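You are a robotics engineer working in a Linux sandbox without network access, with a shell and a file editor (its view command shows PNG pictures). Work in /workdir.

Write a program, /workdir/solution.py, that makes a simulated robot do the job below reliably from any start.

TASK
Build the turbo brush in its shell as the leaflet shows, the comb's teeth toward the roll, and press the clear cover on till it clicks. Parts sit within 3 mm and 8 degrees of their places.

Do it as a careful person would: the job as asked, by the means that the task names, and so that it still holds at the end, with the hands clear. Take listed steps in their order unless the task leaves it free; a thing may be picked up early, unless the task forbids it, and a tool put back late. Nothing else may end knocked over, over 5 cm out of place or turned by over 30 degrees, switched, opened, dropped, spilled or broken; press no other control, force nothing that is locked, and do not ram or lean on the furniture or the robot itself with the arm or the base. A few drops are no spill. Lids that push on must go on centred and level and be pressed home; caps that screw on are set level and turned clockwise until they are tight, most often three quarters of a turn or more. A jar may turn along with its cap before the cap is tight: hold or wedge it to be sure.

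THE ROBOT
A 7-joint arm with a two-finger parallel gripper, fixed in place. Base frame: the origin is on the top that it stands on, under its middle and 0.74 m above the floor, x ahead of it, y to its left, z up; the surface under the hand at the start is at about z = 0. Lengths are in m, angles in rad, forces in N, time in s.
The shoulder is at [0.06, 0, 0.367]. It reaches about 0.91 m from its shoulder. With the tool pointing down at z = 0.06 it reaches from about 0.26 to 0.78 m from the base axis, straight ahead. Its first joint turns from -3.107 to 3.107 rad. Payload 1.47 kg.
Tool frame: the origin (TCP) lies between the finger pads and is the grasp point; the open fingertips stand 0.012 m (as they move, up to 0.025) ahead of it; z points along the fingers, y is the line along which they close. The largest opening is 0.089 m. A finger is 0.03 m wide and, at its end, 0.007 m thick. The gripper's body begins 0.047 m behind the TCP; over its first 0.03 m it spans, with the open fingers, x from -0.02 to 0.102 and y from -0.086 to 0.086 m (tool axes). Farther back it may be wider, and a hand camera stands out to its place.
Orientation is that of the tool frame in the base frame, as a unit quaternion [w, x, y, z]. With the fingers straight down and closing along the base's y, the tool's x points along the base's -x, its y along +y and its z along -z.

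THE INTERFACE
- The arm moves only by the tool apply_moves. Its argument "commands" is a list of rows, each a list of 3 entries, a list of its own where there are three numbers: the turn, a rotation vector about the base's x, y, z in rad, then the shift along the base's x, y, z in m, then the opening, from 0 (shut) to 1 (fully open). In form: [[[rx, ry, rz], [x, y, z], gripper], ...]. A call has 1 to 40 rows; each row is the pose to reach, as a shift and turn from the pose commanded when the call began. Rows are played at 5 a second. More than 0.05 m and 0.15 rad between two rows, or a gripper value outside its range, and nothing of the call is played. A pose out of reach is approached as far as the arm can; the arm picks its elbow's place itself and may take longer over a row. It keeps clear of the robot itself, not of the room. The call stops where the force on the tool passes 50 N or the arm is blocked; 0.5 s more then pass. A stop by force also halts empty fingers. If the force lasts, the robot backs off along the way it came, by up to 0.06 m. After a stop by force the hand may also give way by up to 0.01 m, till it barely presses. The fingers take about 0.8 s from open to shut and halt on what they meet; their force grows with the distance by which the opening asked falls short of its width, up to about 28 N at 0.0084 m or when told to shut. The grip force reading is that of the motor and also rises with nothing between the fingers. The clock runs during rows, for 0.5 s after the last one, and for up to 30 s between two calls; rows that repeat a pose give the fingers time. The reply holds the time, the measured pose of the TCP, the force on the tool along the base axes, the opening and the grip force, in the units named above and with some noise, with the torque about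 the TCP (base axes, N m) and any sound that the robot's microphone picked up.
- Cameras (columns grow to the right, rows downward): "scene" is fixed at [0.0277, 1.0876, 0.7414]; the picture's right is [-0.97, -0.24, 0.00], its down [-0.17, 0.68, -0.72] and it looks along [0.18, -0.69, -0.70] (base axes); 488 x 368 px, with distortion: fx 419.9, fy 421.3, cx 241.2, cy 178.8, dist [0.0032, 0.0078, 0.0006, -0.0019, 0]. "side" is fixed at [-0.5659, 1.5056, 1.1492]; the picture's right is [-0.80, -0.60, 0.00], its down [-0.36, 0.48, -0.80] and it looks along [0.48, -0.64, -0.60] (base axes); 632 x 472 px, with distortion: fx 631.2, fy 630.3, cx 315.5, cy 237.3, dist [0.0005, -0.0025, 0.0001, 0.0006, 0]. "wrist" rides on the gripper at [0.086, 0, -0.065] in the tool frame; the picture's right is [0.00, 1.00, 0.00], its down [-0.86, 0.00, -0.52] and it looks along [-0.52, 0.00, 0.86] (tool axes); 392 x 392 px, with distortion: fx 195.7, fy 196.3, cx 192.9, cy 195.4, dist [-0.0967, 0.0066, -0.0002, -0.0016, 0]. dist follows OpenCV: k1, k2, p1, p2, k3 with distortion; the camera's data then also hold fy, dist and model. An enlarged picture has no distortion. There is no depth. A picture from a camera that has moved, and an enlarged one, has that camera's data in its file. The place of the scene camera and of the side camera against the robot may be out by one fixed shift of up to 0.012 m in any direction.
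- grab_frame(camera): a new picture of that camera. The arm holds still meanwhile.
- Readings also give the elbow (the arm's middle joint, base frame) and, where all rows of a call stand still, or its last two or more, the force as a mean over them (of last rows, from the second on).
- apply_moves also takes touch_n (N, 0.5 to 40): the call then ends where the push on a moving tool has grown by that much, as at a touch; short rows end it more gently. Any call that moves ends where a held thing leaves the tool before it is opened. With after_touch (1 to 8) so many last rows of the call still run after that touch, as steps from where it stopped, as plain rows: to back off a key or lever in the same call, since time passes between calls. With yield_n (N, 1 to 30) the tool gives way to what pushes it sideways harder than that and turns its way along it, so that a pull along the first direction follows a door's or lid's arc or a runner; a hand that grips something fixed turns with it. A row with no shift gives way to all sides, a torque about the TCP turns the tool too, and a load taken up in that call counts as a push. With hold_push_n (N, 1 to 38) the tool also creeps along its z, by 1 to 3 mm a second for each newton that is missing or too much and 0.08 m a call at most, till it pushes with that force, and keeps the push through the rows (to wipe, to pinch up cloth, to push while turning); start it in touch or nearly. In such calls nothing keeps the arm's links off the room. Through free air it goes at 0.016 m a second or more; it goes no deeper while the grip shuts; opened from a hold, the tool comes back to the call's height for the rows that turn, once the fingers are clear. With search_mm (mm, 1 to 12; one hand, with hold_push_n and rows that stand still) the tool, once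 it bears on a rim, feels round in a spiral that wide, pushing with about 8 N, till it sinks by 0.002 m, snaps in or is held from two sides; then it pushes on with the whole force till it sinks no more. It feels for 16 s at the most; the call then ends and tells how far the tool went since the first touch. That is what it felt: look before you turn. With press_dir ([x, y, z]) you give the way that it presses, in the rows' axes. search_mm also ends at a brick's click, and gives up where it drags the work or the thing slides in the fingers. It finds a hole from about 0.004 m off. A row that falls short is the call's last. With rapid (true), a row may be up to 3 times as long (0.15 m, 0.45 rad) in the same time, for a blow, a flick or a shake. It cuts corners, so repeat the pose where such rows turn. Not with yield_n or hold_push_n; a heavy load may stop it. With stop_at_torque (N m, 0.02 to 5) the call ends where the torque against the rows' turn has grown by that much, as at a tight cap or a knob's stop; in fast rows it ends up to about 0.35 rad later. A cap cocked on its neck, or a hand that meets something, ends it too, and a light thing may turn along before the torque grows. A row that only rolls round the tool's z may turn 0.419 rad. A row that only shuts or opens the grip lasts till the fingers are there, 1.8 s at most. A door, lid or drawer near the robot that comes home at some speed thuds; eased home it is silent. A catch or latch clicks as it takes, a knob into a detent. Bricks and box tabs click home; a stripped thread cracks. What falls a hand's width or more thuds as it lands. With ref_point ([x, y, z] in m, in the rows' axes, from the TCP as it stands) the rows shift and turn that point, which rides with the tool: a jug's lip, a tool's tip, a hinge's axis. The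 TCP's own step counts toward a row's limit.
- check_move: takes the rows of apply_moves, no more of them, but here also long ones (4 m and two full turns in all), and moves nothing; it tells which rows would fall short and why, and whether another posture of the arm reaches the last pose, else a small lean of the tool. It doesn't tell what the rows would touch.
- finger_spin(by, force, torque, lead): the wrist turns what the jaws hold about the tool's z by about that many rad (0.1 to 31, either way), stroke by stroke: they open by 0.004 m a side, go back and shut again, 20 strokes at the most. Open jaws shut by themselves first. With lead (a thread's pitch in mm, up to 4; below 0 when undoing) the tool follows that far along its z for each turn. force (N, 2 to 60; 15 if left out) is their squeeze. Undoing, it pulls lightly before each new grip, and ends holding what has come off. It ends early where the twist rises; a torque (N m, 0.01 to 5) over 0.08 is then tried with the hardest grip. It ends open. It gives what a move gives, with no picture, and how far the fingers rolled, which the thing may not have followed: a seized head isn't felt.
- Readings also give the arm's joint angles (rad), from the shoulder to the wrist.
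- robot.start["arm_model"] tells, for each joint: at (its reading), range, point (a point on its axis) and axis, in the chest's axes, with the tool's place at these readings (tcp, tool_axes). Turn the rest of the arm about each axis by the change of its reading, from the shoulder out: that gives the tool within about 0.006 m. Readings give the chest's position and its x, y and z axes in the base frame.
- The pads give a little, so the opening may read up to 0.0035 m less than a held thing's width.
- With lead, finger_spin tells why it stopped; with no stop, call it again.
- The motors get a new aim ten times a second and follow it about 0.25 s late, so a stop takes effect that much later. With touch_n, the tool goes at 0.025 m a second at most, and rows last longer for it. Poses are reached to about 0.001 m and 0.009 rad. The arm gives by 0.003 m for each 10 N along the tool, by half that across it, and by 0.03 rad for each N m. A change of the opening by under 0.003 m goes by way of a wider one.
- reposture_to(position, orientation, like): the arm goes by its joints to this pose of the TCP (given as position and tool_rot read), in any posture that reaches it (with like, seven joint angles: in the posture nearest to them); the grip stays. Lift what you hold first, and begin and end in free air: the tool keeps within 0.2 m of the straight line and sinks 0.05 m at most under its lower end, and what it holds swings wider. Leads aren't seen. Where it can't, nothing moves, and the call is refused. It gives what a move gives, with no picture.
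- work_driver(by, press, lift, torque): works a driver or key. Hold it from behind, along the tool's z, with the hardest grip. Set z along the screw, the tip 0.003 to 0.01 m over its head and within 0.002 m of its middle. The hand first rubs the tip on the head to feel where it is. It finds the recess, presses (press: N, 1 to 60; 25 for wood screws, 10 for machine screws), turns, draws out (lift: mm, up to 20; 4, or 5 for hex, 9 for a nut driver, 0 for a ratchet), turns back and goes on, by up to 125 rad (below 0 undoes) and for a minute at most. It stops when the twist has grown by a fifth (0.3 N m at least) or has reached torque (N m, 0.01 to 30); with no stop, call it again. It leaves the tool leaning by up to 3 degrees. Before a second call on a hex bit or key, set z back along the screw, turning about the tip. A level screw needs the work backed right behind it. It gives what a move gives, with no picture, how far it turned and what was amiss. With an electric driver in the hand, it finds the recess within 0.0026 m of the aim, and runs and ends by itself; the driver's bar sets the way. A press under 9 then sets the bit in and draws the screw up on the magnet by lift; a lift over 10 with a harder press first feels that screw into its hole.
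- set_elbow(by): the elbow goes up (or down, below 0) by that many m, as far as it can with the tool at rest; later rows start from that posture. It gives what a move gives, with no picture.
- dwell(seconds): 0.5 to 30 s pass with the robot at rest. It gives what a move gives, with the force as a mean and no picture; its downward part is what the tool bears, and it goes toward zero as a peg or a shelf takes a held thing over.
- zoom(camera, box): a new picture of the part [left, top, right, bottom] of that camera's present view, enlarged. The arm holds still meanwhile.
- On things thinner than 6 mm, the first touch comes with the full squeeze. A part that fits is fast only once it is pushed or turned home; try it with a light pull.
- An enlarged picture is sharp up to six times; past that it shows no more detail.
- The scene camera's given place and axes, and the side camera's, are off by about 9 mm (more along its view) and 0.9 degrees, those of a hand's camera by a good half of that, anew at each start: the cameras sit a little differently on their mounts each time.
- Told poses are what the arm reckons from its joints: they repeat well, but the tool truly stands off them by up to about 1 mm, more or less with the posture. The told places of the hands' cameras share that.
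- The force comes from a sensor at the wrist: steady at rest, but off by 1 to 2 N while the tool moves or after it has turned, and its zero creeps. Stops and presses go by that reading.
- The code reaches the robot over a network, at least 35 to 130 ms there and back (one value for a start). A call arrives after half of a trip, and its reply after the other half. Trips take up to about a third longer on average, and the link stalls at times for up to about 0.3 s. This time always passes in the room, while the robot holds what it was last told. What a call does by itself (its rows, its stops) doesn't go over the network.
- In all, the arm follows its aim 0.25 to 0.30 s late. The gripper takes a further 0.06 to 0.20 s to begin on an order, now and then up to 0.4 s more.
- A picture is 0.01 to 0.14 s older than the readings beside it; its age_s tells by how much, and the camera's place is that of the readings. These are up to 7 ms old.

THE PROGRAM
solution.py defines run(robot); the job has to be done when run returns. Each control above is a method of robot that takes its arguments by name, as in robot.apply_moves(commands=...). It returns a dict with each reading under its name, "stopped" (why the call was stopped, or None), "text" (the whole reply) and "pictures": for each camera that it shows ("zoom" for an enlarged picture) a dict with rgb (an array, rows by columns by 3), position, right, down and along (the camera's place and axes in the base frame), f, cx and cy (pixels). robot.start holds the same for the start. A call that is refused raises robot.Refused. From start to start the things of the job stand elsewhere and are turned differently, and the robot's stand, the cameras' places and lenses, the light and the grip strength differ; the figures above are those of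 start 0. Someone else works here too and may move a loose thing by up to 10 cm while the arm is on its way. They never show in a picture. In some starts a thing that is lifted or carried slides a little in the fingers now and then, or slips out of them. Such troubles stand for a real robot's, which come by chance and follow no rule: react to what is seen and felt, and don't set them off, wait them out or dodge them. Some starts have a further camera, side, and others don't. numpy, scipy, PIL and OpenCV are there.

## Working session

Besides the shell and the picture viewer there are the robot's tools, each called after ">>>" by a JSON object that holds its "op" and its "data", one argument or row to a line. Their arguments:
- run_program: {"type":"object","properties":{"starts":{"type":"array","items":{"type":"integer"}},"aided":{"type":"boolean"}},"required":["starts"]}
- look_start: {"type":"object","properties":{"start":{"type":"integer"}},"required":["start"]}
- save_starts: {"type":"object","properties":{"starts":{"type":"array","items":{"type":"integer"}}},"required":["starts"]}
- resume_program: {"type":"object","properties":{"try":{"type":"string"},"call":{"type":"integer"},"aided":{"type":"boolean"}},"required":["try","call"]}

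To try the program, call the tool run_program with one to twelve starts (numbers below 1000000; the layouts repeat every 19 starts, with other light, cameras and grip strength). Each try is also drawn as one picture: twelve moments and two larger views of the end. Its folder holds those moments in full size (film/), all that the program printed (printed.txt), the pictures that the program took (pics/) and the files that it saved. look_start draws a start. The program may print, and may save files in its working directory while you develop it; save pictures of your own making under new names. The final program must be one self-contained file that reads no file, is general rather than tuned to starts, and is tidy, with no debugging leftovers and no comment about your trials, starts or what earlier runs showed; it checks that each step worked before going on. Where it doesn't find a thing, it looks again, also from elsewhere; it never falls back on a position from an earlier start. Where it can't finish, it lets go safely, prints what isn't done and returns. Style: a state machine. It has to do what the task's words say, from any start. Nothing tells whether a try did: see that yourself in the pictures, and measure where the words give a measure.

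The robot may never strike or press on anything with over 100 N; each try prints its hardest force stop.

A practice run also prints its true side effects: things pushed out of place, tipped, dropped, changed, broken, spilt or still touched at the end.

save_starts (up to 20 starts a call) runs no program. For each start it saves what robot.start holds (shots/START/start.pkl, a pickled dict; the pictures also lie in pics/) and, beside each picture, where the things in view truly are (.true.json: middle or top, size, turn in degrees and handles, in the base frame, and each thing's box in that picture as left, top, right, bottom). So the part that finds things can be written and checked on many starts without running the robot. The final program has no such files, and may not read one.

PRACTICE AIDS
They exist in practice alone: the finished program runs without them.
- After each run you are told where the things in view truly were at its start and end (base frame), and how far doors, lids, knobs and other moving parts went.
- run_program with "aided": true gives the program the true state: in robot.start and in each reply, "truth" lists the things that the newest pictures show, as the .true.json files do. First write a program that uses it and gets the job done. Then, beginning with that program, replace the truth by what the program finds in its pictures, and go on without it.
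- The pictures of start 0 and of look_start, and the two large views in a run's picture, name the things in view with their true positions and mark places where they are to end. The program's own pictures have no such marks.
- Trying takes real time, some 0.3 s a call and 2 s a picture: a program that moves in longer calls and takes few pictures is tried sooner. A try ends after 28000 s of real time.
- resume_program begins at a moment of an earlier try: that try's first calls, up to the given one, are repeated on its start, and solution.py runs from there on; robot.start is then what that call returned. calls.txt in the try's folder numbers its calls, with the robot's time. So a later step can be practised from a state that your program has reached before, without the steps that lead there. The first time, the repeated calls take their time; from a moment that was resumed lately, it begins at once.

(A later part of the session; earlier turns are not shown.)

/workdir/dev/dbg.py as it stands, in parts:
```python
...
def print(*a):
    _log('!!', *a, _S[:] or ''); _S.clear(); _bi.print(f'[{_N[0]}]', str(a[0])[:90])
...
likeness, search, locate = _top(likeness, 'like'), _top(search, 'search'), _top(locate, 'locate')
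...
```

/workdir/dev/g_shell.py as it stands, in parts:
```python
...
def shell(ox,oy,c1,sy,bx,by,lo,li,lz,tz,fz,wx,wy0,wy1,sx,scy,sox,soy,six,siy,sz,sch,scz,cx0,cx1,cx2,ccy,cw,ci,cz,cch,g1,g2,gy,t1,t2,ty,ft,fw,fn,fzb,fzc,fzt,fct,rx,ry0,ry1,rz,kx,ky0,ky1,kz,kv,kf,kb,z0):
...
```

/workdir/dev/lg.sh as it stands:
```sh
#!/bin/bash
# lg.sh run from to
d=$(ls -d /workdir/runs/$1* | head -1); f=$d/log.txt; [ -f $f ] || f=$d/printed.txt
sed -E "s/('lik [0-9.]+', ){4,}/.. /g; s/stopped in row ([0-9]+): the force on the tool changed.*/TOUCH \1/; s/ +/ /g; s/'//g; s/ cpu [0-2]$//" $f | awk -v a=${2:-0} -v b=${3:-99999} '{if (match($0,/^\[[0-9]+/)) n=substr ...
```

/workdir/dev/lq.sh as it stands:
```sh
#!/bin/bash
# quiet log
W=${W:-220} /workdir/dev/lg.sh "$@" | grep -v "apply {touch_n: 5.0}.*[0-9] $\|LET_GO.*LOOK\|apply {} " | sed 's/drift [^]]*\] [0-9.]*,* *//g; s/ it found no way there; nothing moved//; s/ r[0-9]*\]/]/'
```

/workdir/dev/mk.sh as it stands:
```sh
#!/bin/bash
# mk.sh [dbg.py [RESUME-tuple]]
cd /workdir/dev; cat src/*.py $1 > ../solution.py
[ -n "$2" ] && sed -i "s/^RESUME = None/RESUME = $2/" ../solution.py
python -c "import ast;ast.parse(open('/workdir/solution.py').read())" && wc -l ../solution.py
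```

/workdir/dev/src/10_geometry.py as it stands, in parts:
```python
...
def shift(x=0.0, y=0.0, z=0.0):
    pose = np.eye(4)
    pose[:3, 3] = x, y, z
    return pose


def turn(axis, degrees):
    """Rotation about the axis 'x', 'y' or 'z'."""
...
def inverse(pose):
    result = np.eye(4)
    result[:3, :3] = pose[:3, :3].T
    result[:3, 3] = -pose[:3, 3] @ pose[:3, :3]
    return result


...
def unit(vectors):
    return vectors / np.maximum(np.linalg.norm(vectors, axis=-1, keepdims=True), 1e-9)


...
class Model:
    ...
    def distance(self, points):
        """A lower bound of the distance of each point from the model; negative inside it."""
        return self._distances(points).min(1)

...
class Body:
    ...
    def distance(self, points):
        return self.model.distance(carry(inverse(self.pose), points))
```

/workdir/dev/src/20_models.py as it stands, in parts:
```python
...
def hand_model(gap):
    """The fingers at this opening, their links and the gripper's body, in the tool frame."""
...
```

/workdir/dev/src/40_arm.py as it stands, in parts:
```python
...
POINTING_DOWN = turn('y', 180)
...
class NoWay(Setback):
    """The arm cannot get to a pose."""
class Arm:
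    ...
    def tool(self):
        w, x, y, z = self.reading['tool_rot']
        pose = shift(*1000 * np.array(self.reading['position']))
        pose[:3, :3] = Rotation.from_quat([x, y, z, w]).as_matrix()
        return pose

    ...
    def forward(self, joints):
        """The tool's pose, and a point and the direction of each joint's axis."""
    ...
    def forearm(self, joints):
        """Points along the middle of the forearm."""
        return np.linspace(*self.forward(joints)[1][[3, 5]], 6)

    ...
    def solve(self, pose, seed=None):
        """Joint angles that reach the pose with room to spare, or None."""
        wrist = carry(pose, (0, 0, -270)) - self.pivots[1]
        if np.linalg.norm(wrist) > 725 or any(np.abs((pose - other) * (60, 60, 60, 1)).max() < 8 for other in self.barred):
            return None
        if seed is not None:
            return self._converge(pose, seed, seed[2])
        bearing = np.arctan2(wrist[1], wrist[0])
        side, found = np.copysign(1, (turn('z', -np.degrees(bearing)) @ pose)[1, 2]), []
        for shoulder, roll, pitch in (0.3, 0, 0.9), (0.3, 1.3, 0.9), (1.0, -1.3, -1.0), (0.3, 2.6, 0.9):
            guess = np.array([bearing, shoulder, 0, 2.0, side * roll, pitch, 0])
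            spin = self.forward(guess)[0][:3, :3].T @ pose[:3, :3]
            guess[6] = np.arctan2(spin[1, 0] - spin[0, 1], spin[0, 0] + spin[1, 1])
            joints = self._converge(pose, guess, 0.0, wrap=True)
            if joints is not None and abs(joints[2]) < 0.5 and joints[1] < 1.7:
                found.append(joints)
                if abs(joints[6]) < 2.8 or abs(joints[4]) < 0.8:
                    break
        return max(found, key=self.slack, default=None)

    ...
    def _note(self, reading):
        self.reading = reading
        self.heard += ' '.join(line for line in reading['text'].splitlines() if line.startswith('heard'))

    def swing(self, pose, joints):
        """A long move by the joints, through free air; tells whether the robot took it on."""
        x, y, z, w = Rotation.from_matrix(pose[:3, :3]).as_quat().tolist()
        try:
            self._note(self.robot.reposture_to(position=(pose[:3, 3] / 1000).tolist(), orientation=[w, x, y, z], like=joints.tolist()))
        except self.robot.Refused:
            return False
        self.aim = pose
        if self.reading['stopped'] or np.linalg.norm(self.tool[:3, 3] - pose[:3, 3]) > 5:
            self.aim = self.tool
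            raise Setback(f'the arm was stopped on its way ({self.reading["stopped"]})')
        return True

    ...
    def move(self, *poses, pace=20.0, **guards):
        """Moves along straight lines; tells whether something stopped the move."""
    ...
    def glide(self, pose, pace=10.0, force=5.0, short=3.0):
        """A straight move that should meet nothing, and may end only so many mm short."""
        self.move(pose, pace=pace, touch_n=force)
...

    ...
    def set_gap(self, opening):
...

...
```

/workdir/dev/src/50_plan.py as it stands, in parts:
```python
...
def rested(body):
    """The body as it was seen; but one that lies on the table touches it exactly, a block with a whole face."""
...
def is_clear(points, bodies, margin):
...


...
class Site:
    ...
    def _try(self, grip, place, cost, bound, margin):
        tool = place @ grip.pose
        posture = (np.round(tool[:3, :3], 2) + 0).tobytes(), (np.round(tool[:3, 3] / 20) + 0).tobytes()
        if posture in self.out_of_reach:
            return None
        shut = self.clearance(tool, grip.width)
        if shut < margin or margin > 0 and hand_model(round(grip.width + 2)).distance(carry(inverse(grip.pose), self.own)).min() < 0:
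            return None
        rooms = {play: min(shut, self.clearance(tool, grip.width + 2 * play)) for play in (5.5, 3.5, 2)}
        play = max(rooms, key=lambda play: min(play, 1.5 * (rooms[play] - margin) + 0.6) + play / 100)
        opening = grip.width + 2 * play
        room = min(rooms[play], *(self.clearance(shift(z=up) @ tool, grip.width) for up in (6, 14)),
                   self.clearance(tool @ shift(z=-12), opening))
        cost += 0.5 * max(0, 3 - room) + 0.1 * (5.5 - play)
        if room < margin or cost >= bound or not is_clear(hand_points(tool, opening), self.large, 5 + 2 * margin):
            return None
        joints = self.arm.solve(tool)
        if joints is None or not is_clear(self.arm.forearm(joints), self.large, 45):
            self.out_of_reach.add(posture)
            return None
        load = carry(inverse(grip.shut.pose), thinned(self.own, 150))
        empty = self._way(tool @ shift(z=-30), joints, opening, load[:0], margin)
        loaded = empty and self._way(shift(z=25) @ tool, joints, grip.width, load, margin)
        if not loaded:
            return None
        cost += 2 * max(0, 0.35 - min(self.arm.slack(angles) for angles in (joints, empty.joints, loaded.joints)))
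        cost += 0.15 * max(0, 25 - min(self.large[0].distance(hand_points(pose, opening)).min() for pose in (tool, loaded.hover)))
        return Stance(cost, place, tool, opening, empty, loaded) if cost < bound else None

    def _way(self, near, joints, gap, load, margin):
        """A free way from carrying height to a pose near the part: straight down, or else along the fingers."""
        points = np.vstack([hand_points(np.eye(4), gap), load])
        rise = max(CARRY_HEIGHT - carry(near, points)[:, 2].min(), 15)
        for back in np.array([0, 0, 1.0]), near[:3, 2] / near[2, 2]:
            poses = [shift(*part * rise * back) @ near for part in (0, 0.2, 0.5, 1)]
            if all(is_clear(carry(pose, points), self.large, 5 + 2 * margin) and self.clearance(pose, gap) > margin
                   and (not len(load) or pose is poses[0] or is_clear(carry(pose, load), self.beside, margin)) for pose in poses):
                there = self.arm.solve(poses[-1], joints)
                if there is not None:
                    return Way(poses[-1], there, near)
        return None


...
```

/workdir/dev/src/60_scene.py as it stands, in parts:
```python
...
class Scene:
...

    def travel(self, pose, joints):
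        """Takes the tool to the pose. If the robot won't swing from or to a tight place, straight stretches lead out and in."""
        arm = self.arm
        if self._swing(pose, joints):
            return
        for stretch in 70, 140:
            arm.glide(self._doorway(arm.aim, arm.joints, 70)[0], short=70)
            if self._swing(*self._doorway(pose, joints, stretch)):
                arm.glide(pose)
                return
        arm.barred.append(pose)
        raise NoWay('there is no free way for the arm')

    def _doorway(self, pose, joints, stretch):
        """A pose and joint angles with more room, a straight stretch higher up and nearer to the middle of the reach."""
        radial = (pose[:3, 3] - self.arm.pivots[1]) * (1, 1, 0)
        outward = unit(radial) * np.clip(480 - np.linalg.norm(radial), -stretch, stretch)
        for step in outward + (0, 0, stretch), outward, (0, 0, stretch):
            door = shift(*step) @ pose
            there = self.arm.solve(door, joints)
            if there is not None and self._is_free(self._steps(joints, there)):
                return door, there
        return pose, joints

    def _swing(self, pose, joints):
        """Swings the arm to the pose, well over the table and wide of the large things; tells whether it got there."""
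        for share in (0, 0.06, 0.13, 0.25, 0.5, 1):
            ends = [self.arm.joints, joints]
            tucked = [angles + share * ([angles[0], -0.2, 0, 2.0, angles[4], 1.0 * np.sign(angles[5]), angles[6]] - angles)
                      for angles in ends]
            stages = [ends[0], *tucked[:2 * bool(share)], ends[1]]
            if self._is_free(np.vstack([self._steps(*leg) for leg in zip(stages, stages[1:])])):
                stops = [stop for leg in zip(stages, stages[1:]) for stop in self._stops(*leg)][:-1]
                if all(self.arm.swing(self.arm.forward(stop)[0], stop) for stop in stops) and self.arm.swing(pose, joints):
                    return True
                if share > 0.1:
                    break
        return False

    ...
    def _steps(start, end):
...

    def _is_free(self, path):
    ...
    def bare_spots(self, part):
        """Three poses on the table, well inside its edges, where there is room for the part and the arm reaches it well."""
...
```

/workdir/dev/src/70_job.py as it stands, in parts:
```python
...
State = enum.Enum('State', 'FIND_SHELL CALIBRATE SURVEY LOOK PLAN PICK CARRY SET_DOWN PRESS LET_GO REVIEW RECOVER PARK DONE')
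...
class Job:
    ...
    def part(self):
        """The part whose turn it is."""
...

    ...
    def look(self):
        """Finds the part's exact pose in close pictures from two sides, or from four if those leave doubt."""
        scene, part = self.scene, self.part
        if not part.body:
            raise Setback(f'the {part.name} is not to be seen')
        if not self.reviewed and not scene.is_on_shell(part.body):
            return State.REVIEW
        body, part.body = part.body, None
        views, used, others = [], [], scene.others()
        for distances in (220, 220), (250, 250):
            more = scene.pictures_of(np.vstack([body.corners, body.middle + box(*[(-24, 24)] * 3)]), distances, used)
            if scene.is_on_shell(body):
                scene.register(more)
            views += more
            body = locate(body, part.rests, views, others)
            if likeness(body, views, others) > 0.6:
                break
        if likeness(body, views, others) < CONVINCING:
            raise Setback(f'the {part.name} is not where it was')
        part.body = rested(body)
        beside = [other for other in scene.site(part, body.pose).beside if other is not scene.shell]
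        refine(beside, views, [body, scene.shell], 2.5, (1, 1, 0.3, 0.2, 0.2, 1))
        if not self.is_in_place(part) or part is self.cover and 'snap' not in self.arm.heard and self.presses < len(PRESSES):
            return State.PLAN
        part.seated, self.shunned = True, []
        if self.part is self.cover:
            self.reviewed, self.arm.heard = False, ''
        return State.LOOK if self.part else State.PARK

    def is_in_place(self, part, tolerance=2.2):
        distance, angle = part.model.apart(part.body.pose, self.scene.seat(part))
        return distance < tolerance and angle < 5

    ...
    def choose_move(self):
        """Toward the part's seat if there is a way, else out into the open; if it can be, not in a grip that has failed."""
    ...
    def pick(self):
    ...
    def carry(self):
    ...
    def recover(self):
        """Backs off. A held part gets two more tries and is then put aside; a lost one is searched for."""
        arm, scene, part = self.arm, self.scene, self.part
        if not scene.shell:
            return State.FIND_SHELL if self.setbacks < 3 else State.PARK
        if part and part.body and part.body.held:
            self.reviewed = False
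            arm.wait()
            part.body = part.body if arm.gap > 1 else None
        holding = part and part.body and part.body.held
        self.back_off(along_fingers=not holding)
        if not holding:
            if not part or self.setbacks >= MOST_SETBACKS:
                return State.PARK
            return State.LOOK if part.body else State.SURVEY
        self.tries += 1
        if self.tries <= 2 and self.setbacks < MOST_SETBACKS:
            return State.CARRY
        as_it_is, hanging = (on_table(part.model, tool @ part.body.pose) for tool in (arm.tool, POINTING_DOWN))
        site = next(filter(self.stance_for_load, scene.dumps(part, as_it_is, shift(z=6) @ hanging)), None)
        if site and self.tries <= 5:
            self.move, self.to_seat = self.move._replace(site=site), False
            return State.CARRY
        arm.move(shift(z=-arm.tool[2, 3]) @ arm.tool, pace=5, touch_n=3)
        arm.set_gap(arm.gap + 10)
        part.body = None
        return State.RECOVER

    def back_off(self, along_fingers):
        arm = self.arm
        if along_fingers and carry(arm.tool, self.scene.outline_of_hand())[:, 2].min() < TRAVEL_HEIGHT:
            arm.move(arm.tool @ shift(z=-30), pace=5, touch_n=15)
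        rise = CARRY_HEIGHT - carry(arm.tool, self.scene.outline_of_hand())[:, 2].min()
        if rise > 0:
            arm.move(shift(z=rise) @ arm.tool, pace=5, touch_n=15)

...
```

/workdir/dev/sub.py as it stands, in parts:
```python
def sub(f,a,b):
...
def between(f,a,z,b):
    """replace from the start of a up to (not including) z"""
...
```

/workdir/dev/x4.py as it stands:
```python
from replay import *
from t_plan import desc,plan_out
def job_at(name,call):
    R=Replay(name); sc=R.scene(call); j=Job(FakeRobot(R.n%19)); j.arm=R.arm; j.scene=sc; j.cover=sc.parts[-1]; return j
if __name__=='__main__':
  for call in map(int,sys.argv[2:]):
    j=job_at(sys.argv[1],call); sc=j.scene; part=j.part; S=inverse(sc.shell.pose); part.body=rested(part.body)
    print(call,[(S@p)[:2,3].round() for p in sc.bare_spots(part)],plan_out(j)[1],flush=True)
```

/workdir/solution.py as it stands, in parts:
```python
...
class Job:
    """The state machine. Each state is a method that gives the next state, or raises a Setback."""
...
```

```bash
cd /workdir/dev; cp -r src src_bak4; cat > ed1.py <<'EOF'
from sub import *
between('src/40_arm.py','    def swing(self, pose, joints):','        self.aim = pose\n','''    def swing(self, pose, joints=None):
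        """A long move by the joints, through free air; tells whether the robot took it on."""
        x, y, z, w = Rotation.from_matrix(pose[:3, :3]).as_quat().tolist()
        posture = {} if joints is None else {'like': joints.tolist()}
        try:
            self._note(self.robot.reposture_to(position=(pose[:3, 3] / 1000).tolist(), orientation=[w, x, y, z], **posture))
        except self.robot.Refused:
            return False
''')
sub('src/40_arm.py','np.linalg.norm(wrist) > 725','np.linalg.norm(wrist) > 721')
between('src/60_scene.py','    def travel(self, pose, joints):','    def _swing(','''    def travel(self, pose, joints):
        """Takes the tool to the pose. If the robot won't swing that way, the tool goes between two
        places with more room, at last in a posture of the robot's own choice."""
        arm = self.arm
        if self._swing(pose, joints):
            return
        arm.glide(self._doorway(arm.aim, arm.joints)[0], short=90)
        door, there = self._doorway(pose, joints)
        open_line = is_clear(np.linspace(arm.tool[:3, 3], door[:3, 3], 20), self.large, 90)
        if not (self._swing(door, there) or open_line and arm.swing(door)):
            arm.barred.append(pose)
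            raise NoWay('there is no free way for the arm')
        arm.glide(pose)

    def _doorway(self, pose, joints):
        """A pose and joint angles with more room, a straight stretch higher up and nearer to the middle of the reach."""
        radial = (pose[:3, 3] - self.arm.pivots[1]) * (1, 1, 0)
        outward = unit(radial) * np.clip(480 - np.linalg.norm(radial), -90, 90)
        upward = (0, 0, np.clip(250 - pose[2, 3], 0, 90))
        for step in outward + upward, upward, outward:
            door = shift(*step) @ pose
            there = self.arm.solve(door, joints)
            if there is not None and self._is_free(self._steps(joints, there)):
                return door, there
        return pose, joints

''')
sub('src/70_job.py','return distance < tolerance and angle < 5','return distance < tolerance and angle < 6.5')
sub('src/70_job.py','if likeness(body, views, others) > 0.6:','if likeness(body, views, others) > 0.68:')
sub('src/70_job.py','''            part.body = part.body if arm.gap > 1 else None
''','''            if arm.gap < 1:
                part.body = None
                arm.set_gap(4)
''')
between('src/70_job.py','        arm.move(shift(z=-arm.tool[2, 3]) @ arm.tool, pace=5, touch_n=3)','    def back_off','''        self.put_down_anyhow()
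        return State.RECOVER

    def put_down_anyhow(self):
        """Lowers the held part till it touches, over a bare spot if the arm gets to one, and opens the fingers."""
        arm, scene = self.arm, self.scene
        for spot, yaw in itertools.product(scene.bare_spots(self.part), (0, 180)):
            pose = spot @ shift(z=200) @ turn('z', yaw) @ POINTING_DOWN
            joints = arm.solve(pose)
            with contextlib.suppress(Setback):
                if joints is not None:
                    scene.travel(pose, joints)
                    break
        arm.move(shift(z=-arm.tool[2, 3]) @ arm.tool, pace=5, touch_n=3)
        arm.set_gap(arm.gap + 10)
        self.part.body = None

''')
sub('src/50_plan.py','''        if shut < margin or margin > 0 and hand_model(round(grip.width + 2)).distance(carry(inverse(grip.pose), self.own)).min() < 0:
''','''        if shut < margin or margin > 0 and not self._spares_part(grip):
''')
sub('src/50_plan.py','''    def _way(self, near''','''    def _spares_part(self, grip):
        """Whether the hand gets to this grip without running into the part itself."""
        hand = hand_model(round(grip.width + 2))
        return (hand.distance(carry(inverse(grip.pose), self.own)).min() > 0
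                and self.part.model.distance(carry(grip.pose @ shift(z=1.5), hand.corners)).min() > 0)

    def _way(self, near''')
EOF
python ed1.py && ./mk.sh dbg.py "('027_start11',106,'PLAN')"; cat devlib.py | head -40; grep -n "refused\|!!" ../runs/027_start3/log.txt | cut -c1-150 | grep -v refused; W=200 ./lq.sh 027_start3 140 172
```

```text
1901 ../solution.py
import glob,json,pickle,sys,time
for f in sorted(glob.glob('/workdir/dev/src/*.py')): exec(compile(open(f).read(),f,'exec'))
from mont import mont
np.set_printoptions(suppress=True,precision=2,linewidth=200)
MOUNT=shift(86.3,0,-65); MOUNT[:3,:3]=np.array([[0,1,0],[-0.8559,0,-0.5172],[-0.5172,0,0.8559]]).T
MOUNT[:3,:3]=Rotation.from_matrix(MOUNT[:3,:3]).as_matrix()
def rundir(run): return glob.glob(f'/workdir/runs/{run:03d}_*')[0] if isinstance(run,int) else f'/workdir/runs/{run[0]:03d}_start{run[1]}'
def surveyrun(n): return (15 if n==5 else 16 if n<10 else 17,n)
def zooms(run): return [int(f.split('/')[-1].split('_')[0]) for f in sorted(glob.glob(rundir(run)+'/pics/*zoom.png'))]
def pic(run,i):
    f=glob.glob(f'{rundir(run)}/pics/{i:03d}_*.png')[0]
    j=json.load(open(f[:-4]+'.json')); j['rgb']=cv2.imread(f)[...,::-1].copy(); return j
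def optics(err):
    if isinstance(err,Optics): return err
    o=Optics(); o.error=err; return o
def mkview(run,i,err,hand=None):
    p=pic(run,i); v=View(p,optics(err),told_camera(p)@inverse(MOUNT),hand); v.i=i; return v
def draw(view,bodies,others=(),k=2,gamma=0.6,col=None):
    im=(255*(view.image[...,::-1]/255)**gamma).astype(np.uint8); im=cv2.resize(im,None,fx=k,fy=k,interpolation=cv2.INTER_CUBIC)
    for n,b in enumerate(bodies):
        _,px,_,_=view.edges_of(b,[o for o in [*bodies,*others] if o is not b])
        for u,v in (px+0.5)*k-0.5: cv2.circle(im,(int(round(u*16)),int(round(v*16))),12,col or [(0,0,255),(0,255,0),(255,0,255),(0,255,255),(255,255,0)][n%5],-1,cv2.LINE_AA,4)
    return im
def fit_shape(fn,P,step,sets,fixed=(),iters=(1.0,0.7,0.5,0.4,0.3),sig=1.0,free_cam=False,verbose=True):
    """sets: list of (pose, held, views, others). fits the parameters P and the poses"""
    P=dict(P); names=[k for k in P if k not in fixed]; poses=[s[0].copy() for s in sets]; P0=dict(P)
    errs=[]
    for s in sets:
        if not any(s[2][0].camera_error is e for e in errs): errs.append(s[2][0].camera_error)
    for width in iters:
        m=Model(step,**fn(**P)); V=m.corners
        dV=np.stack([(np.vstack([s for ss in fn(**{**P,k:P[k]+0.01}).values() for s in ss])-V)/0.01 for k in names],-1)
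        # express each edge point by two corners of one solid
        E=m.edges; D=np.zeros((len(E),3,len(names))); done=np.zeros(len(E),bool); o=0
        for s in m.solids:
            rel=s[None]-E[:,None,0]; t=(rel*E[:,None,1]).sum(2); on=np.linalg.norm(rel-t[...,None]*E[:,None,1],axis=2)<1e-5
            sup=((rel*E[:,None,2]).sum(2).max(1)<1e-3)&((rel*E[:,None,3]).sum(2).max(1)<1e-3)
            ta=np.where(on&(t<0),t,-1e9); tb=np.where(on&(t>0),t,1e9); a=ta.argmax(1); b=tb.argmin(1); ta=ta.max(1); tb=tb.min(1)
            ok=(ta>-1e8)&(tb<1e8)&~done&sup; w=(tb/(tb-ta))[:,None,None]
            D[ok]=(w*dV[o+a]+(1-w)*dV[o+b])[ok]; done|=ok; o+=len(s)
6:[79 t104 r329] !! PICK: the hand fell short (stopped in row 7: the held thing left the tool; the commanded pose is now the measured one) ['edge 0.82
28:[183 t246 r533] !! CARRY: there is no free way for the arm ['hand 0.73 [-0.2  0.6  0.3 -0.  -0.2 -0.3]', 'gap 16.0']
39:[203 t262 r553] !! CARRY: there is no free way for the arm ['hand 0.75 [ 0.1  0.1 -0.   0.1 -0.3  0. ]', 'gap 16.0']
50:[223 t277 r575] !! CARRY: there is no free way for the arm ['hand 0.76 [ 0.1  0.1 -0.   0.2 -0.2  0.1]', 'gap 16.0']
61:[244 t293 r596] !! CARRY: there is no free way for the arm ['hand 0.75 [ 0.   0.  -0.   0.1 -0.1  0.1]', 'gap 16.0']
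72:[264 t311 r619] !! CARRY: there is no free way for the arm ['hand 0.74 [-0.2  0.   0.3 -0.  -1.   0.1]', 'gap 16.0']
83:[285 t330 r644] !! CARRY: there is no free way for the arm ['hand 0.74 [-0.  -0.   0.2  0.  -0.6  0.1]', 'gap 16.0']
168:[670 t892 r1312] !! PICK: the hand fell short (stopped in row 8: the force on the tool changed by as much as was asked; the commanded pose now lie
173:[690 t924 r1335] !! PICK: the hand fell short (stopped in row 8: the force on the tool changed by as much as was asked; the commanded pose now lie
199:[747 t1013 r1408] !! The brush is built and its cover is on. 
[140 t192] apply {touch_n: 2.5} [ 37.67 -195.67 26.73] F [ 0.2 -0.1 0.8] T [ 0.02 0.08 -0. ] 16.0 TOUCH 14
[140 t196] SET_DOWN earing block [hand 0.79 [-0.2 0.1 0.2 0. -0.2 0.2]] -> LET_GO
[149 t207] LOOK earing block [ 40.9 -198.38 3.93 -33.87 -85.27 -33.85] off seat [176. 97.8] [loc 0.82] -> PLAN
[155 t207] PLAN earing block cost 5.9 w 16.0 seat False grip [-22.99 0. 34.31] lean 60 30 to [ 30. -190. -0.] -> PICK cpu 4
[167 t232] PICK earing block gap 16.0 [edge 0.82, edge 0.82] -> CARRY
[171 t234] refused reposture_to
```

```bash
cd /workdir/dev; ./mk.sh dbg.py "('027_start3',149,'PLAN')"; cat >> ../solution.py <<'EOF'
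_look0 = Job.look
def _look1(self):
    if self.scene.parts[0].seated: return State.DONE
    return _look0(self)
Job.look = _look1
EOF
ls ../runs | tail -15; sed -n 147,151p ../runs/027_start3/calls.txt
```

```text
1901 ../solution.py
026_start2
026_start4
026_start5
027_start11
027_start12
027_start13
027_start15
027_start16
027_start17
027_start3
027_start5
027_start6
027_start8
027_start9
028_start11
147 205.9 s reposture_to
148 206.9 s dwell
149 207.0 s zoom
150 211.5 s check_move
151 211.5 s check_move
```

>>> {"op": "resume_program", "data": {
  "try": "027_start3",
  "call": 149
}}

```text
start 3: the program ran to its end; ended at 990 s after 453 calls; force stops 0; side effects: none; picture: runs/029_start3/film.png
truly, at the start (base frame, m): red comb middle [0.737, 0.133, 0.024], turned 9.0 degrees; bearing block middle [0.742, 0.197, 0.013], turned -153.0 degrees; bearing block middle [0.541, 0.331, 0.013], turned -119.0 degrees; small brush roll middle [0.294, 0.195, 0.034], turned -2.0 degrees; green turbine middle [0.296, 0.275, 0.034], turned -2.0 degrees; orange gear middle [0.255, 0.366, 0.034], turned -2.0 degrees; hose neck middle [0.379, 0.312, 0.028], turned -179.0 degrees; clear turbo brush cover middle [0.819, 0.329, 0.029], turned -2.0 degrees; turbo brush shell middle [0.555, 0.208, 0.026], turned 0.0 degrees; axle board middle [0.298, 0.289, 0.019], turned -2.0 degrees; comb board middle [0.741, 0.104, 0.011], turned 9.0 degrees; turbo brush leaflet middle [0.555, 0.536, 0.133], turned 0.0 degrees
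truly, at the end (base frame, m): red comb middle [0.737, 0.133, 0.024], turned 9.0 degrees; bearing block middle [0.584, 0.019, 0.004], turned 137.0 degrees; bearing block middle [0.541, 0.331, 0.013], turned -119.0 degrees; small brush roll middle [0.294, 0.194, 0.034], turned -2.0 degrees; green turbine middle [0.296, 0.275, 0.034], turned -2.0 degrees; orange gear middle [0.256, 0.366, 0.034], turned -2.0 degrees; hose neck middle [0.38, 0.312, 0.028], turned -179.0 degrees; clear turbo brush cover middle [0.819, 0.329, 0.029], turned -2.0 degrees; comb board middle [0.741, 0.104, 0.011], turned 9.0 degrees; turbo brush shell middle [0.555, 0.208, 0.026], turned 0.0 degrees; axle board middle [0.298, 0.289, 0.019], turned -2.0 degrees
[166] PICK: the hand fell short (out of reach)
[221] PICK: the hand fell short (stopped in row 8: the arm was blocked (forearm on something out
[374] CARRY: the hand fell short (stopped in row 5: the held thing left the tool; the commanded 
[602] Not in place: first bearing block, second bearing block, comb, brush roll, gear, turbine,
```

```bash
cd /workdir/dev; W=260 ./lq.sh 029_start3 | head -120
```

```text
[157 t209] PLAN earing block cost 5.9 w 16.0 seat False grip [-22.99 0. 34.31] lean 60 30 to [ 30. -190. -0.] -> PICK cpu 4
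[166 t227] !! PICK: the hand fell short (out of reach) [edge 0.82, edge 0.82, gap 27.2]
[168 t233] RECOVER earing block -> LOOK
[176 t243] LOOK earing block [ 40.98 -198.07 3.93 -33.8 -85.29 -33.78] off seat [175.8 97.8] [loc 0.80] -> PLAN
[182 t243] PLAN earing block cost 2.5 w 16.0 seat False grip [22.59 0. 21.5 ] lean 0 0 to [ 39. -199. 4.] -> PICK cpu 13
[191 t274] PICK earing block gap 16.0 [edge 0.81, edge 0.81] -> CARRY
[195 t279] CARRY earing block [hand 0.76 [-0.2 0.7 0.4 -0. -0.3 -0.1]] -> SET_DOWN
[198 t280] apply {touch_n: 2.5} [ 22.77 -184.57 26.64] F [ 0. -0.3 0.6] T [ 0.04 0.02 -0. ] 16.0 TOUCH 13
[198 t284] SET_DOWN earing block [hand 0.77 [-0.1 0.1 0.1 0.1 -0.2 0. ]] -> LET_GO
[207 t296] LOOK earing block [ 37.67 -197.98 3.93 -33.92 -85.26 -33.9 ] off seat [173.8 97.8] [loc 0.79] -> PLAN
[213 t296] PLAN earing block cost 5.9 w 16.0 seat False grip [22.99 0. 34.31] lean 60 30 to [ 30. -190. -0.] -> PICK cpu 4
[221 t312] apply {touch_n: 5.0} [ 10.07 -169.97 28.75] F [ 0. -0. 0.2] T [ 0.01 0.02 -0.01] 27.2 stopped in row 8: the arm was blocked (forearm on something outside); 
[221 t314] !! PICK: the hand fell short (stopped in row 8: the arm was blocked (forearm on something outside); the commanded pose is now the measured one) [edge 0.82, edge 0.82, gap 27.2]
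[223 t320] RECOVER earing block -> LOOK
[231 t329] LOOK earing block [ 37.61 -198. 3.93 -33.77 -85.3 -33.75] off seat [173.8 97.7] [loc 0.77] -> PLAN
[237 t329] PLAN earing block cost 2.5 w 16.0 seat False grip [22.59 0. 21.5 ] lean 0 0 to [ 39. -199. 4.] -> PICK cpu 16
[246 t363] PICK earing block gap 16.0 [edge 0.81, edge 0.81] -> CARRY
[250 t369] CARRY earing block [hand 0.76 [-0.5 0.8 -0.1 -0.1 -0.1 0. ]] -> SET_DOWN
[253 t370] apply {touch_n: 2.5} [ 22.37 -183.87 26.34] F [-0.3 -0. 0.2] T [ 0. -0.04 -0. ] 16.0 TOUCH 14
[253 t373] SET_DOWN earing block [hand 0.77 [-0.1 0.1 0.1 0. -0.1 0.1]] -> LET_GO
[262 t386] LOOK earing block [ 37.95 -198. 3.93 -34.28 -85.16 -34.25] off seat [174. 98.] [loc 0.83] -> PLAN
[268 t386] PLAN earing block cost 2.5 w 16.0 seat False grip [22.59 0. 21.5 ] lean 0 0 to [ 39. -199. 4.] -> PICK cpu 15
[277 t420] PICK earing block gap 16.0 [edge 0.82, edge 0.82] -> CARRY
[281 t426] CARRY earing block [hand 0.76 [-0.4 0.8 0.1 -0.1 -0.1 0. ]] -> SET_DOWN
[284 t427] apply {touch_n: 2.5} [ 22.27 -184.27 26.34] F [ 0.2 -0.4 -0. ] T [ 0.06 -0.03 -0. ] 16.0 TOUCH 14
[284 t430] SET_DOWN earing block [hand 0.77 [-0.1 0.1 0.1 0. -0. 0.1]] -> LET_GO
[293 t443] LOOK earing block [ 37.63 -198.15 3.93 -34.05 -85.22 -34.02] off seat [174. 97.9] [loc 0.82] -> PLAN
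[299 t443] PLAN earing block cost 2.5 w 16.0 seat False grip [22.59 0. 21.5 ] lean 0 0 to [ 39. -199. 4.] -> PICK cpu 14
[308 t476] PICK earing block gap 16.0 [edge 0.82, edge 0.82] -> CARRY
[312 t482] CARRY earing block [hand 0.76 [-0.5 0.8 0. -0.1 0.1 -0. ]] -> SET_DOWN
[315 t483] apply {touch_n: 2.5} [ 22.27 -183.87 26.64] F [-0.3 -0.2 0.4] T [ 0.02 -0.02 -0.01] 16.0 TOUCH 13
[315 t487] SET_DOWN earing block [hand 0.77 [-0.1 0.1 0.1 0. 0. 0.1]] -> LET_GO
[324 t499] LOOK earing block [ 37.78 -198.18 3.93 -33.88 -85.27 -33.85] off seat [174.1 97.8] [loc 0.83] -> PLAN
[330 t499] PLAN earing block cost 2.5 w 16.0 seat False grip [22.59 0. 21.5 ] lean 0 0 to [ 39. -199. 4.] -> PICK cpu 17
[339 t536] PICK earing block gap 16.0 [edge 0.81, edge 0.81] -> CARRY
[343 t541] CARRY earing block [hand 0.76 [-0.4 0.8 -0.1 -0.1 0. 0. ]] -> SET_DOWN
[346 t542] apply {touch_n: 2.5} [ 22.67 -183.87 26.14] F [-0.1 -0.2 0.4] T [ 0.03 -0.02 0.01] 16.0 TOUCH 14
[346 t546] SET_DOWN earing block [hand 0.77 [-0.1 0.1 0.1 0. 0. 0.1]] -> LET_GO
[355 t559] LOOK earing block [ 37.88 -197.86 3.93 -34.07 -85.21 -34.05] off seat [173.8 97.9] [loc 0.79] -> PLAN
[361 t559] PLAN earing block cost 2.5 w 16.0 seat False grip [22.59 0. 21.5 ] lean 0 0 to [ 39. -199. 4.] -> PICK cpu 13
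[370 t591] PICK earing block gap 16.0 [edge 0.81, edge 0.81] -> CARRY
[374 t593] apply {touch_n: 5.0} [ 22.31 -184.37 81.44] F [-0.2 0.4 -0.3] T [-0.06 -0.01 0. ] 0.0 stopped in row 5: the held thing left the tool; the commanded pose is 
[374 t595] !! CARRY: the hand fell short (stopped in row 5: the held thing left the tool; the commanded pose is now the measured one) [hand 0.75 [-0.3 0.8 0.2 -0. -0.1 -0.1], gap 0.0]
[377 t600] RECOVER earing block -> SURVEY
[409 t615] SURVEY earing block block [ 38. -200. 4.] block [-14. 123. -0.] comb [182. -77. 9.] roll [-261. -14. 34.] gear [-300. 159. 34.] rbine [-259. 67. 33.] neck [-175. 104. 29.] cover [265. 122. -1.] boards [array([182., -76.]), array([-257., 81.])] 
[409 t615] LOOK earing block [ 37.86 -199.68 4.07 -103.22 63.81 112.92] off seat [175.5 94.9] -> REVIEW
[409 t615] REVIEW earing block [175.5 94.9]- [187.6 59.9]- [182.1 9. ]- [263.4 1.9]- [299.6 1.9]- [249.3 2.1]- [178.1 176.3]- -> LOOK
[415 t644] LOOK earing block [ 38.74 -198.79 3.93 -102.53 39.78 102.6 ] off seat [175.1 97.5] [loc 0.85] -> PLAN
[421 t644] PLAN earing block cost 2.5 w 16.0 seat False grip [22.59 0. 21.5 ] lean 0 0 to [ 39. -199. 4.] -> PICK cpu 13
[430 t675] PICK earing block gap 16.0 [edge 0.81, edge 0.81] -> CARRY
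[434 t681] CARRY earing block [hand 0.76 [-0.3 0.8 0.4 -0.1 -0. -0. ]] -> SET_DOWN
[437 t682] apply {touch_n: 2.5} [ 22.17 -183.17 27.54] F [ 0. -0.4 0.5] T [ 0.03 0.01 -0.01] 16.0 TOUCH 14
[437 t686] SET_DOWN earing block [hand 0.77 [-0.2 0.1 0.7 0.1 2.8 0. ]] -> LET_GO
[446 t698] LOOK earing block [ 38.26 -198.17 3.93 -34. -85.23 -33.98] off seat [174.3 97.8] [loc 0.81] -> PLAN
[452 t698] PLAN earing block cost 2.5 w 16.0 seat False grip [22.59 0. 21.5 ] lean 0 0 to [ 39. -199. 4.] -> PICK cpu 16
[461 t734] PICK earing block gap 16.0 [edge 0.82, edge 0.82] -> CARRY
[465 t740] CARRY earing block [hand 0.75 [-0.4 0.7 -0. -0.1 -0.4 -0.1]] -> SET_DOWN
[468 t741] apply {touch_n: 2.5} [ 22.47 -184.17 25.84] F [-0.2 0.3 0.7] T [-0.06 -0.02 0.01] 16.0 TOUCH 13
[468 t744] SET_DOWN earing block [hand 0.76 [-0.1 0. 0.1 0. -0.1 0. ]] -> LET_GO
[477 t757] LOOK earing block [ 37.61 -197.94 3.93 -33.67 -85.33 -33.65] off seat [173.8 97.7] [loc 0.73] -> PLAN
[483 t757] PLAN earing block cost 2.5 w 16.0 seat False grip [22.59 0. 17. ] lean 0 0 to [ 39. -199. 4.] -> PICK cpu 15
[492 t788] PICK earing block gap 16.0 [edge 0.86, edge 0.86] -> CARRY
[496 t794] CARRY earing block [hand 0.77 [-0.5 0.7 0.1 -0.1 0.1 0.1]] -> SET_DOWN
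[499 t795] apply {touch_n: 2.5} [ 28.37 -186.77 26.54] F [-0.3 0.1 0.4] T [-0.02 0.02 0. ] 16.0 TOUCH 14
[499 t799] SET_DOWN earing block [hand 0.79 [-0.1 0. 0.1 -0. 0. -0. ]] -> LET_GO
[508 t810] LOOK earing block [ 41.34 -198.31 3.93 -33.51 -85.37 -33.49] off seat [176.2 97.6] [loc 0.84] -> PLAN
[514 t810] PLAN earing block cost 2.5 w 16.0 seat False grip [22.59 0. 21.5 ] lean 0 0 to [ 39. -199. 4.] -> PICK cpu 19
[523 t846] PICK earing block gap 16.0 [edge 0.81, edge 0.81] -> CARRY
[527 t852] CARRY earing block [hand 0.75 [-0.4 0.8 0. -0.1 -0.1 -0. ]] -> SET_DOWN
[530 t853] apply {touch_n: 2.5} [ 22.37 -183.67 27.04] F [ 0.4 0. -0.2] T [ 0. -0.01 0.01] 16.0 TOUCH 14
[530 t856] SET_DOWN earing block [hand 0.77 [-0.1 0.1 0.1 0.1 -0. 0. ]] -> LET_GO
[539 t869] LOOK earing block [ 37.82 -197.9 3.93 -33.86 -85.27 -33.84] off seat [173.9 97.8] [loc 0.81] -> PLAN
[545 t869] PLAN earing block cost 2.5 w 16.0 seat False grip [22.59 0. 21.5 ] lean 0 0 to [ 39. -199. 4.] -> PICK cpu 17
[554 t905] PICK earing block gap 16.0 [edge 0.81, edge 0.81] -> CARRY
[558 t911] CARRY earing block [hand 0.75 [-0.4 0.7 0.2 -0.1 0.1 -0.2]] -> SET_DOWN
[561 t912] apply {touch_n: 2.5} [ 22.17 -183.57 26.54] F [ 0. -0. 0.4] T [-0. 0.01 0. ] 16.0 TOUCH 13
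[561 t915] SET_DOWN earing block [hand 0.77 [-0.2 0.1 0.1 0. -0.1 -0. ]] -> LET_GO
[570 t928] LOOK earing block [ 37.7 -197.78 3.93 -33.88 -85.27 -33.86] off seat [173.7 97.8] [loc 0.80] -> PLAN
[576 t928] PLAN earing block cost 2.5 w 16.0 seat False grip [22.59 0. 21.5 ] lean 0 0 to [ 39. -199. 4.] -> PICK cpu 16
[585 t963] PICK earing block gap 16.0 [edge 0.81, edge 0.81] -> CARRY
[589 t969] CARRY earing block [hand 0.77 [-0.4 0.8 0.2 -0.1 0. -0. ]] -> SET_DOWN
[592 t970] apply {touch_n: 2.5} [ 22.27 -184.27 26.24] F [-0.2 0.1 0.4] T [-0.02 -0.02 -0.01] 16.0 TOUCH 14
[592 t974] SET_DOWN earing block [hand 0.77 [-0.1 0.1 0.1 0. -0.1 0.1]] -> LET_GO
[601 t986] LOOK earing block [ 37.85 -198.04 3.93 -33.97 -85.24 -33.94] off seat [174. 97.8] [loc 0.80] -> PLAN
[601 t986] PLAN earing block -> PARK
[602 t990] PARK earing block -> DONE
[602 t990] !! Not in place: first bearing block, second bearing block, comb, brush roll, gear, turbine, hose neck, cover 
```

View /workdir/runs/029_start3/film.png

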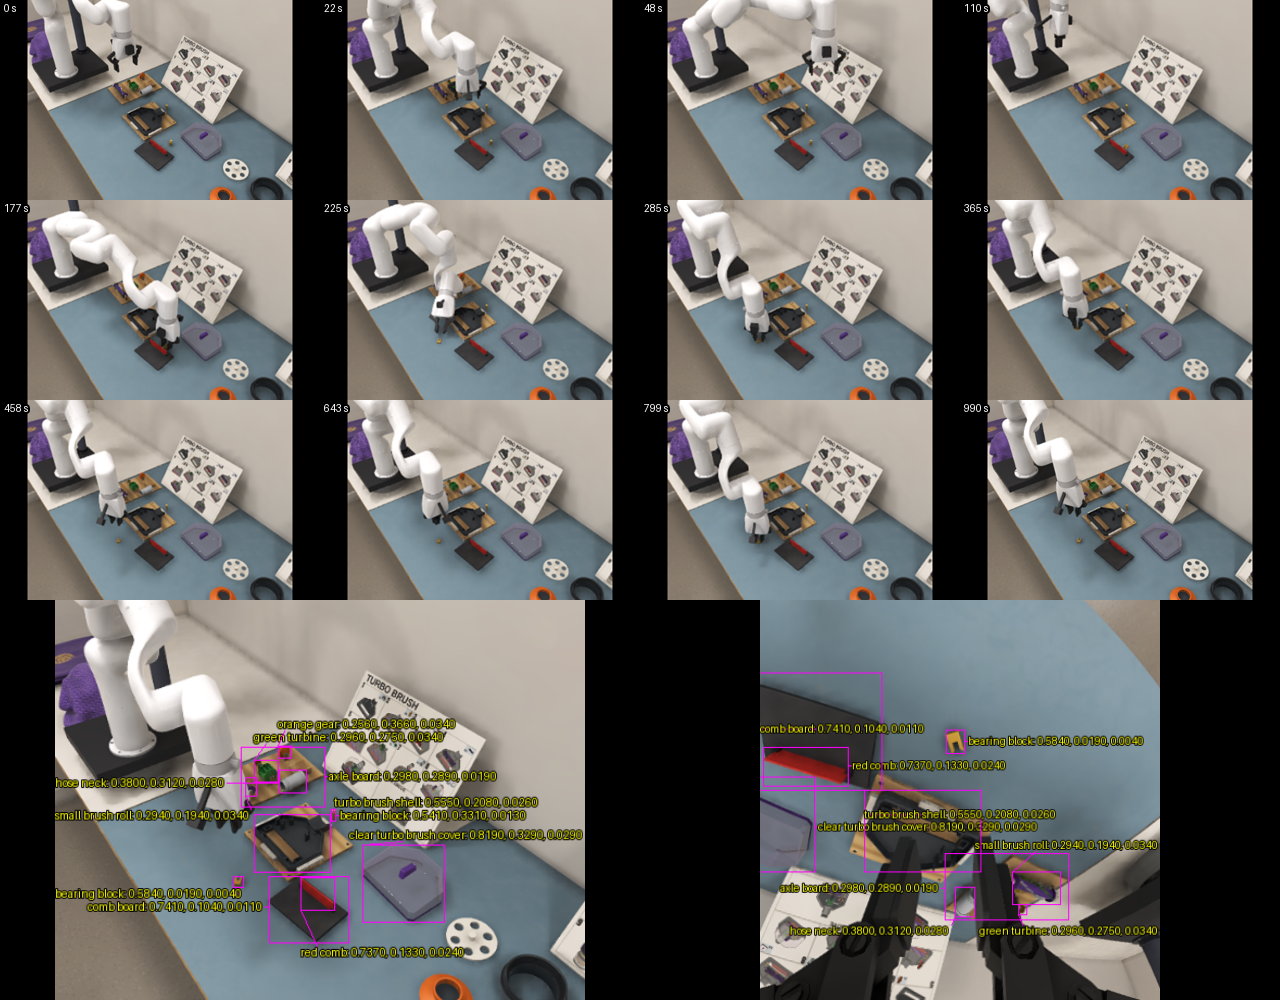

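```bash
cd /workdir/dev; ls ../runs/029_start3/film; grep -h "seat False" ../runs/02[4-7]*/log.txt | cut -c1-170; grep -h "blocked" ../runs/0*/log.txt | cut -c1-250; cat > x5.py <<'EOF'
from x4 import *
j=job_at('029_start3',207); sc=j.scene; j.part.body=rested(j.part.body); m=j.choose_move(); a=j.arm; S=inverse(sc.shell.pose)
q=a.solve(m.pick.tool); print(q, m.pick.empty.joints, m.pick.tool); print(carry(S,a.forward(q)[1]).round()); print([b.distance(a.forearm(q)).min() for b in sc.large]); print(a.low,a.high)
print(a.forward(q)[1].round())
EOF
python x5.py
```

```text
00_0s.png
01_22s.png
02_48s.png
03_110s.png
04_177s.png
05_225s.png
06_285s.png
07_365s.png
08_458s.png
09_643s.png
10_799s.png
11_990s.png
[70 t78 r160] PLAN earing block cost 2.7 w 16.0 seat False grip [22.59  0.   21.5 ] lean 0 0 to [  79. -201.    4.]  -> PICK cpu 8
[175 t227 r335] PLAN earing block cost 2.1 w 16.0 seat False grip [-22.59   0.    21.5 ] lean 2 0 to [  79. -201.    4.]  -> PICK cpu 9
[206 t279 r390] PLAN earing block cost 6.2 w 16.0 seat False grip [22.99  0.   34.31] lean 61 30 to [  70. -210.   -0.]  -> PICK cpu 3
[304 t410 r567] PLAN earing block cost 0.3 w 8.0 seat False grip [ -0.   -19.87   4.  ] lean 0 0 to [ 23. 150.   8.]  -> PICK cpu 12
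[335 t463 r626] PLAN earing block cost 0.2 w 8.0 seat False grip [ -0.   -19.87   4.  ] lean 0 0 to [ 41. 155.   8.]  -> PICK cpu 13
[366 t517 r676] PLAN earing block cost 0.3 w 8.0 seat False grip [ 0.   19.87 17.  ] lean 0 0 to [ 34. 172.   8.]  -> PICK cpu 8
[397 t566 r740] PLAN earing block cost 0.2 w 8.0 seat False grip [ -0.   -19.87   4.  ] lean 0 0 to [ 18. 162.   8.]  -> PICK cpu 11
[463 t662 r874] PLAN earing block cost 0.0 w 8.0 seat False grip [ -0.   -19.87   4.  ] lean 1 0 to [  79. -201.    8.]  -> PICK cpu 14
[494 t717 r925] PLAN earing block cost 4.3 w 8.0 seat False grip [ -0.   -19.46  33.21] lean 60 30 to [  70. -210.   -0.]  -> PICK cpu 4
[704 t1015 r1284] PLAN gear cost 1.6 w 37.6 seat False grip [-8.9  -0.   15.92] lean 23 10 to [  80. -210.   19.]  -> PICK cpu 22
[72 t84 r150] PLAN earing block cost 5.4 w 16.0 seat False grip [21.74  0.   32.15] lean 59 30 to [ -80. -210.   -0.]  -> PICK cpu 2
[110 t140 r225] PLAN earing block cost 0.1 w 8.0 seat False grip [ -0.   -19.87  17.  ] lean 0 0 to [  73. -190.    8.]  -> PICK cpu 11
[141 t196 r278] PLAN earing block cost 6.3 w 8.0 seat False grip [ 0.   22.37 27.49] lean 31 60 to [  80. -200.    0.]  -> PICK cpu 11
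[114 t164 r482] PLAN earing block cost 3.3 w 8.0 seat False grip [ -0.   -15.63  32.08] lean 30 30 to [ 280. -210.    0.]  -> PICK cpu 8
[233 t327 r653] PLAN gear cost 1.5 w 37.6 seat False grip [ 5.89  0.   16.18] lean 20 20 to [ -80. -210.   19.]  -> PICK cpu 18
[253 t374 r765] PLAN gear cost 1.6 w 37.6 seat False grip [ 5.89  0.   16.18] lean 23 20 to [ -80. -210.   19.]  -> PICK cpu 20
[124 t154 r451] PLAN earing block cost 2.5 w 16.0 seat False grip [22.59  0.    4.  ] lean 0 0 to [  39. -199.    4.]  -> PICK cpu 12
[155 t207 r501] PLAN earing block cost 5.9 w 16.0 seat False grip [-22.99   0.    34.31] lean 60 30 to [  30. -190.   -0.]  -> PICK cpu 4
[335 t415 r825] PLAN earing block cost 5.9 w 16.0 seat False grip [22.99  0.   34.31] lean 60 30 to [  30. -190.   -0.]  -> PICK cpu 5
[255 t344 r742] PLAN gear cost 1.6 w 37.6 seat False grip [ 5.89  0.   16.18] lean 23 20 to [ -90. -200.   19.]  -> PICK cpu 21
[221 t312 r207]     apply {'touch_n': 5.0} [  10.07 -169.97   28.75] F [ 0.  -0.   0.2] T [ 0.01  0.02 -0.01] 27.2 stopped in row 8: the arm was blocked (forearm on something outside);  
[221 t314 r207] !! PICK: the hand fell short (stopped in row 8: the arm was blocked (forearm on something outside); the commanded pose is now the measured one) ['edge 0.82', 'edge 0.82', 'gap 27.2']
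[ 0.56  1.21  0.01  1.87  1.36 -1.04 -0.07] [ 0.63  0.94  0.01  2.06  1.47 -1.04 -0.16] [[  0.36  -0.69   0.63 568.07]
 [ -0.34  -0.73  -0.59  34.36]
 [  0.87   0.    -0.5   26.99]
 [  0.     0.     0.     1.  ]]
[[-495. -209.  367.]
 [-495. -209.  367.]
 [-263.  -62.  471.]
 [-248.  -52.  422.]
 [-167.    2.   85.]
 [-167.    2.   85.]
 [ -82.  -85.  102.]]
[np.float64(197.2750171198264), np.float64(243.63387197697233), np.float64(442.72165948356303)]
[-3.05 -2.02 -3.05 -0.05 -3.05 -1.66 -3.05] [3.05 2.06 3.05 3.16 3.05 3.11 3.05]
[[ 60.   0. 367.]
 [ 60.   0. 367.]
 [292. 146. 471.]
 [307. 157. 422.]
 [389. 211.  85.]
 [389. 211.  85.]
 [474. 124. 102.]]
```

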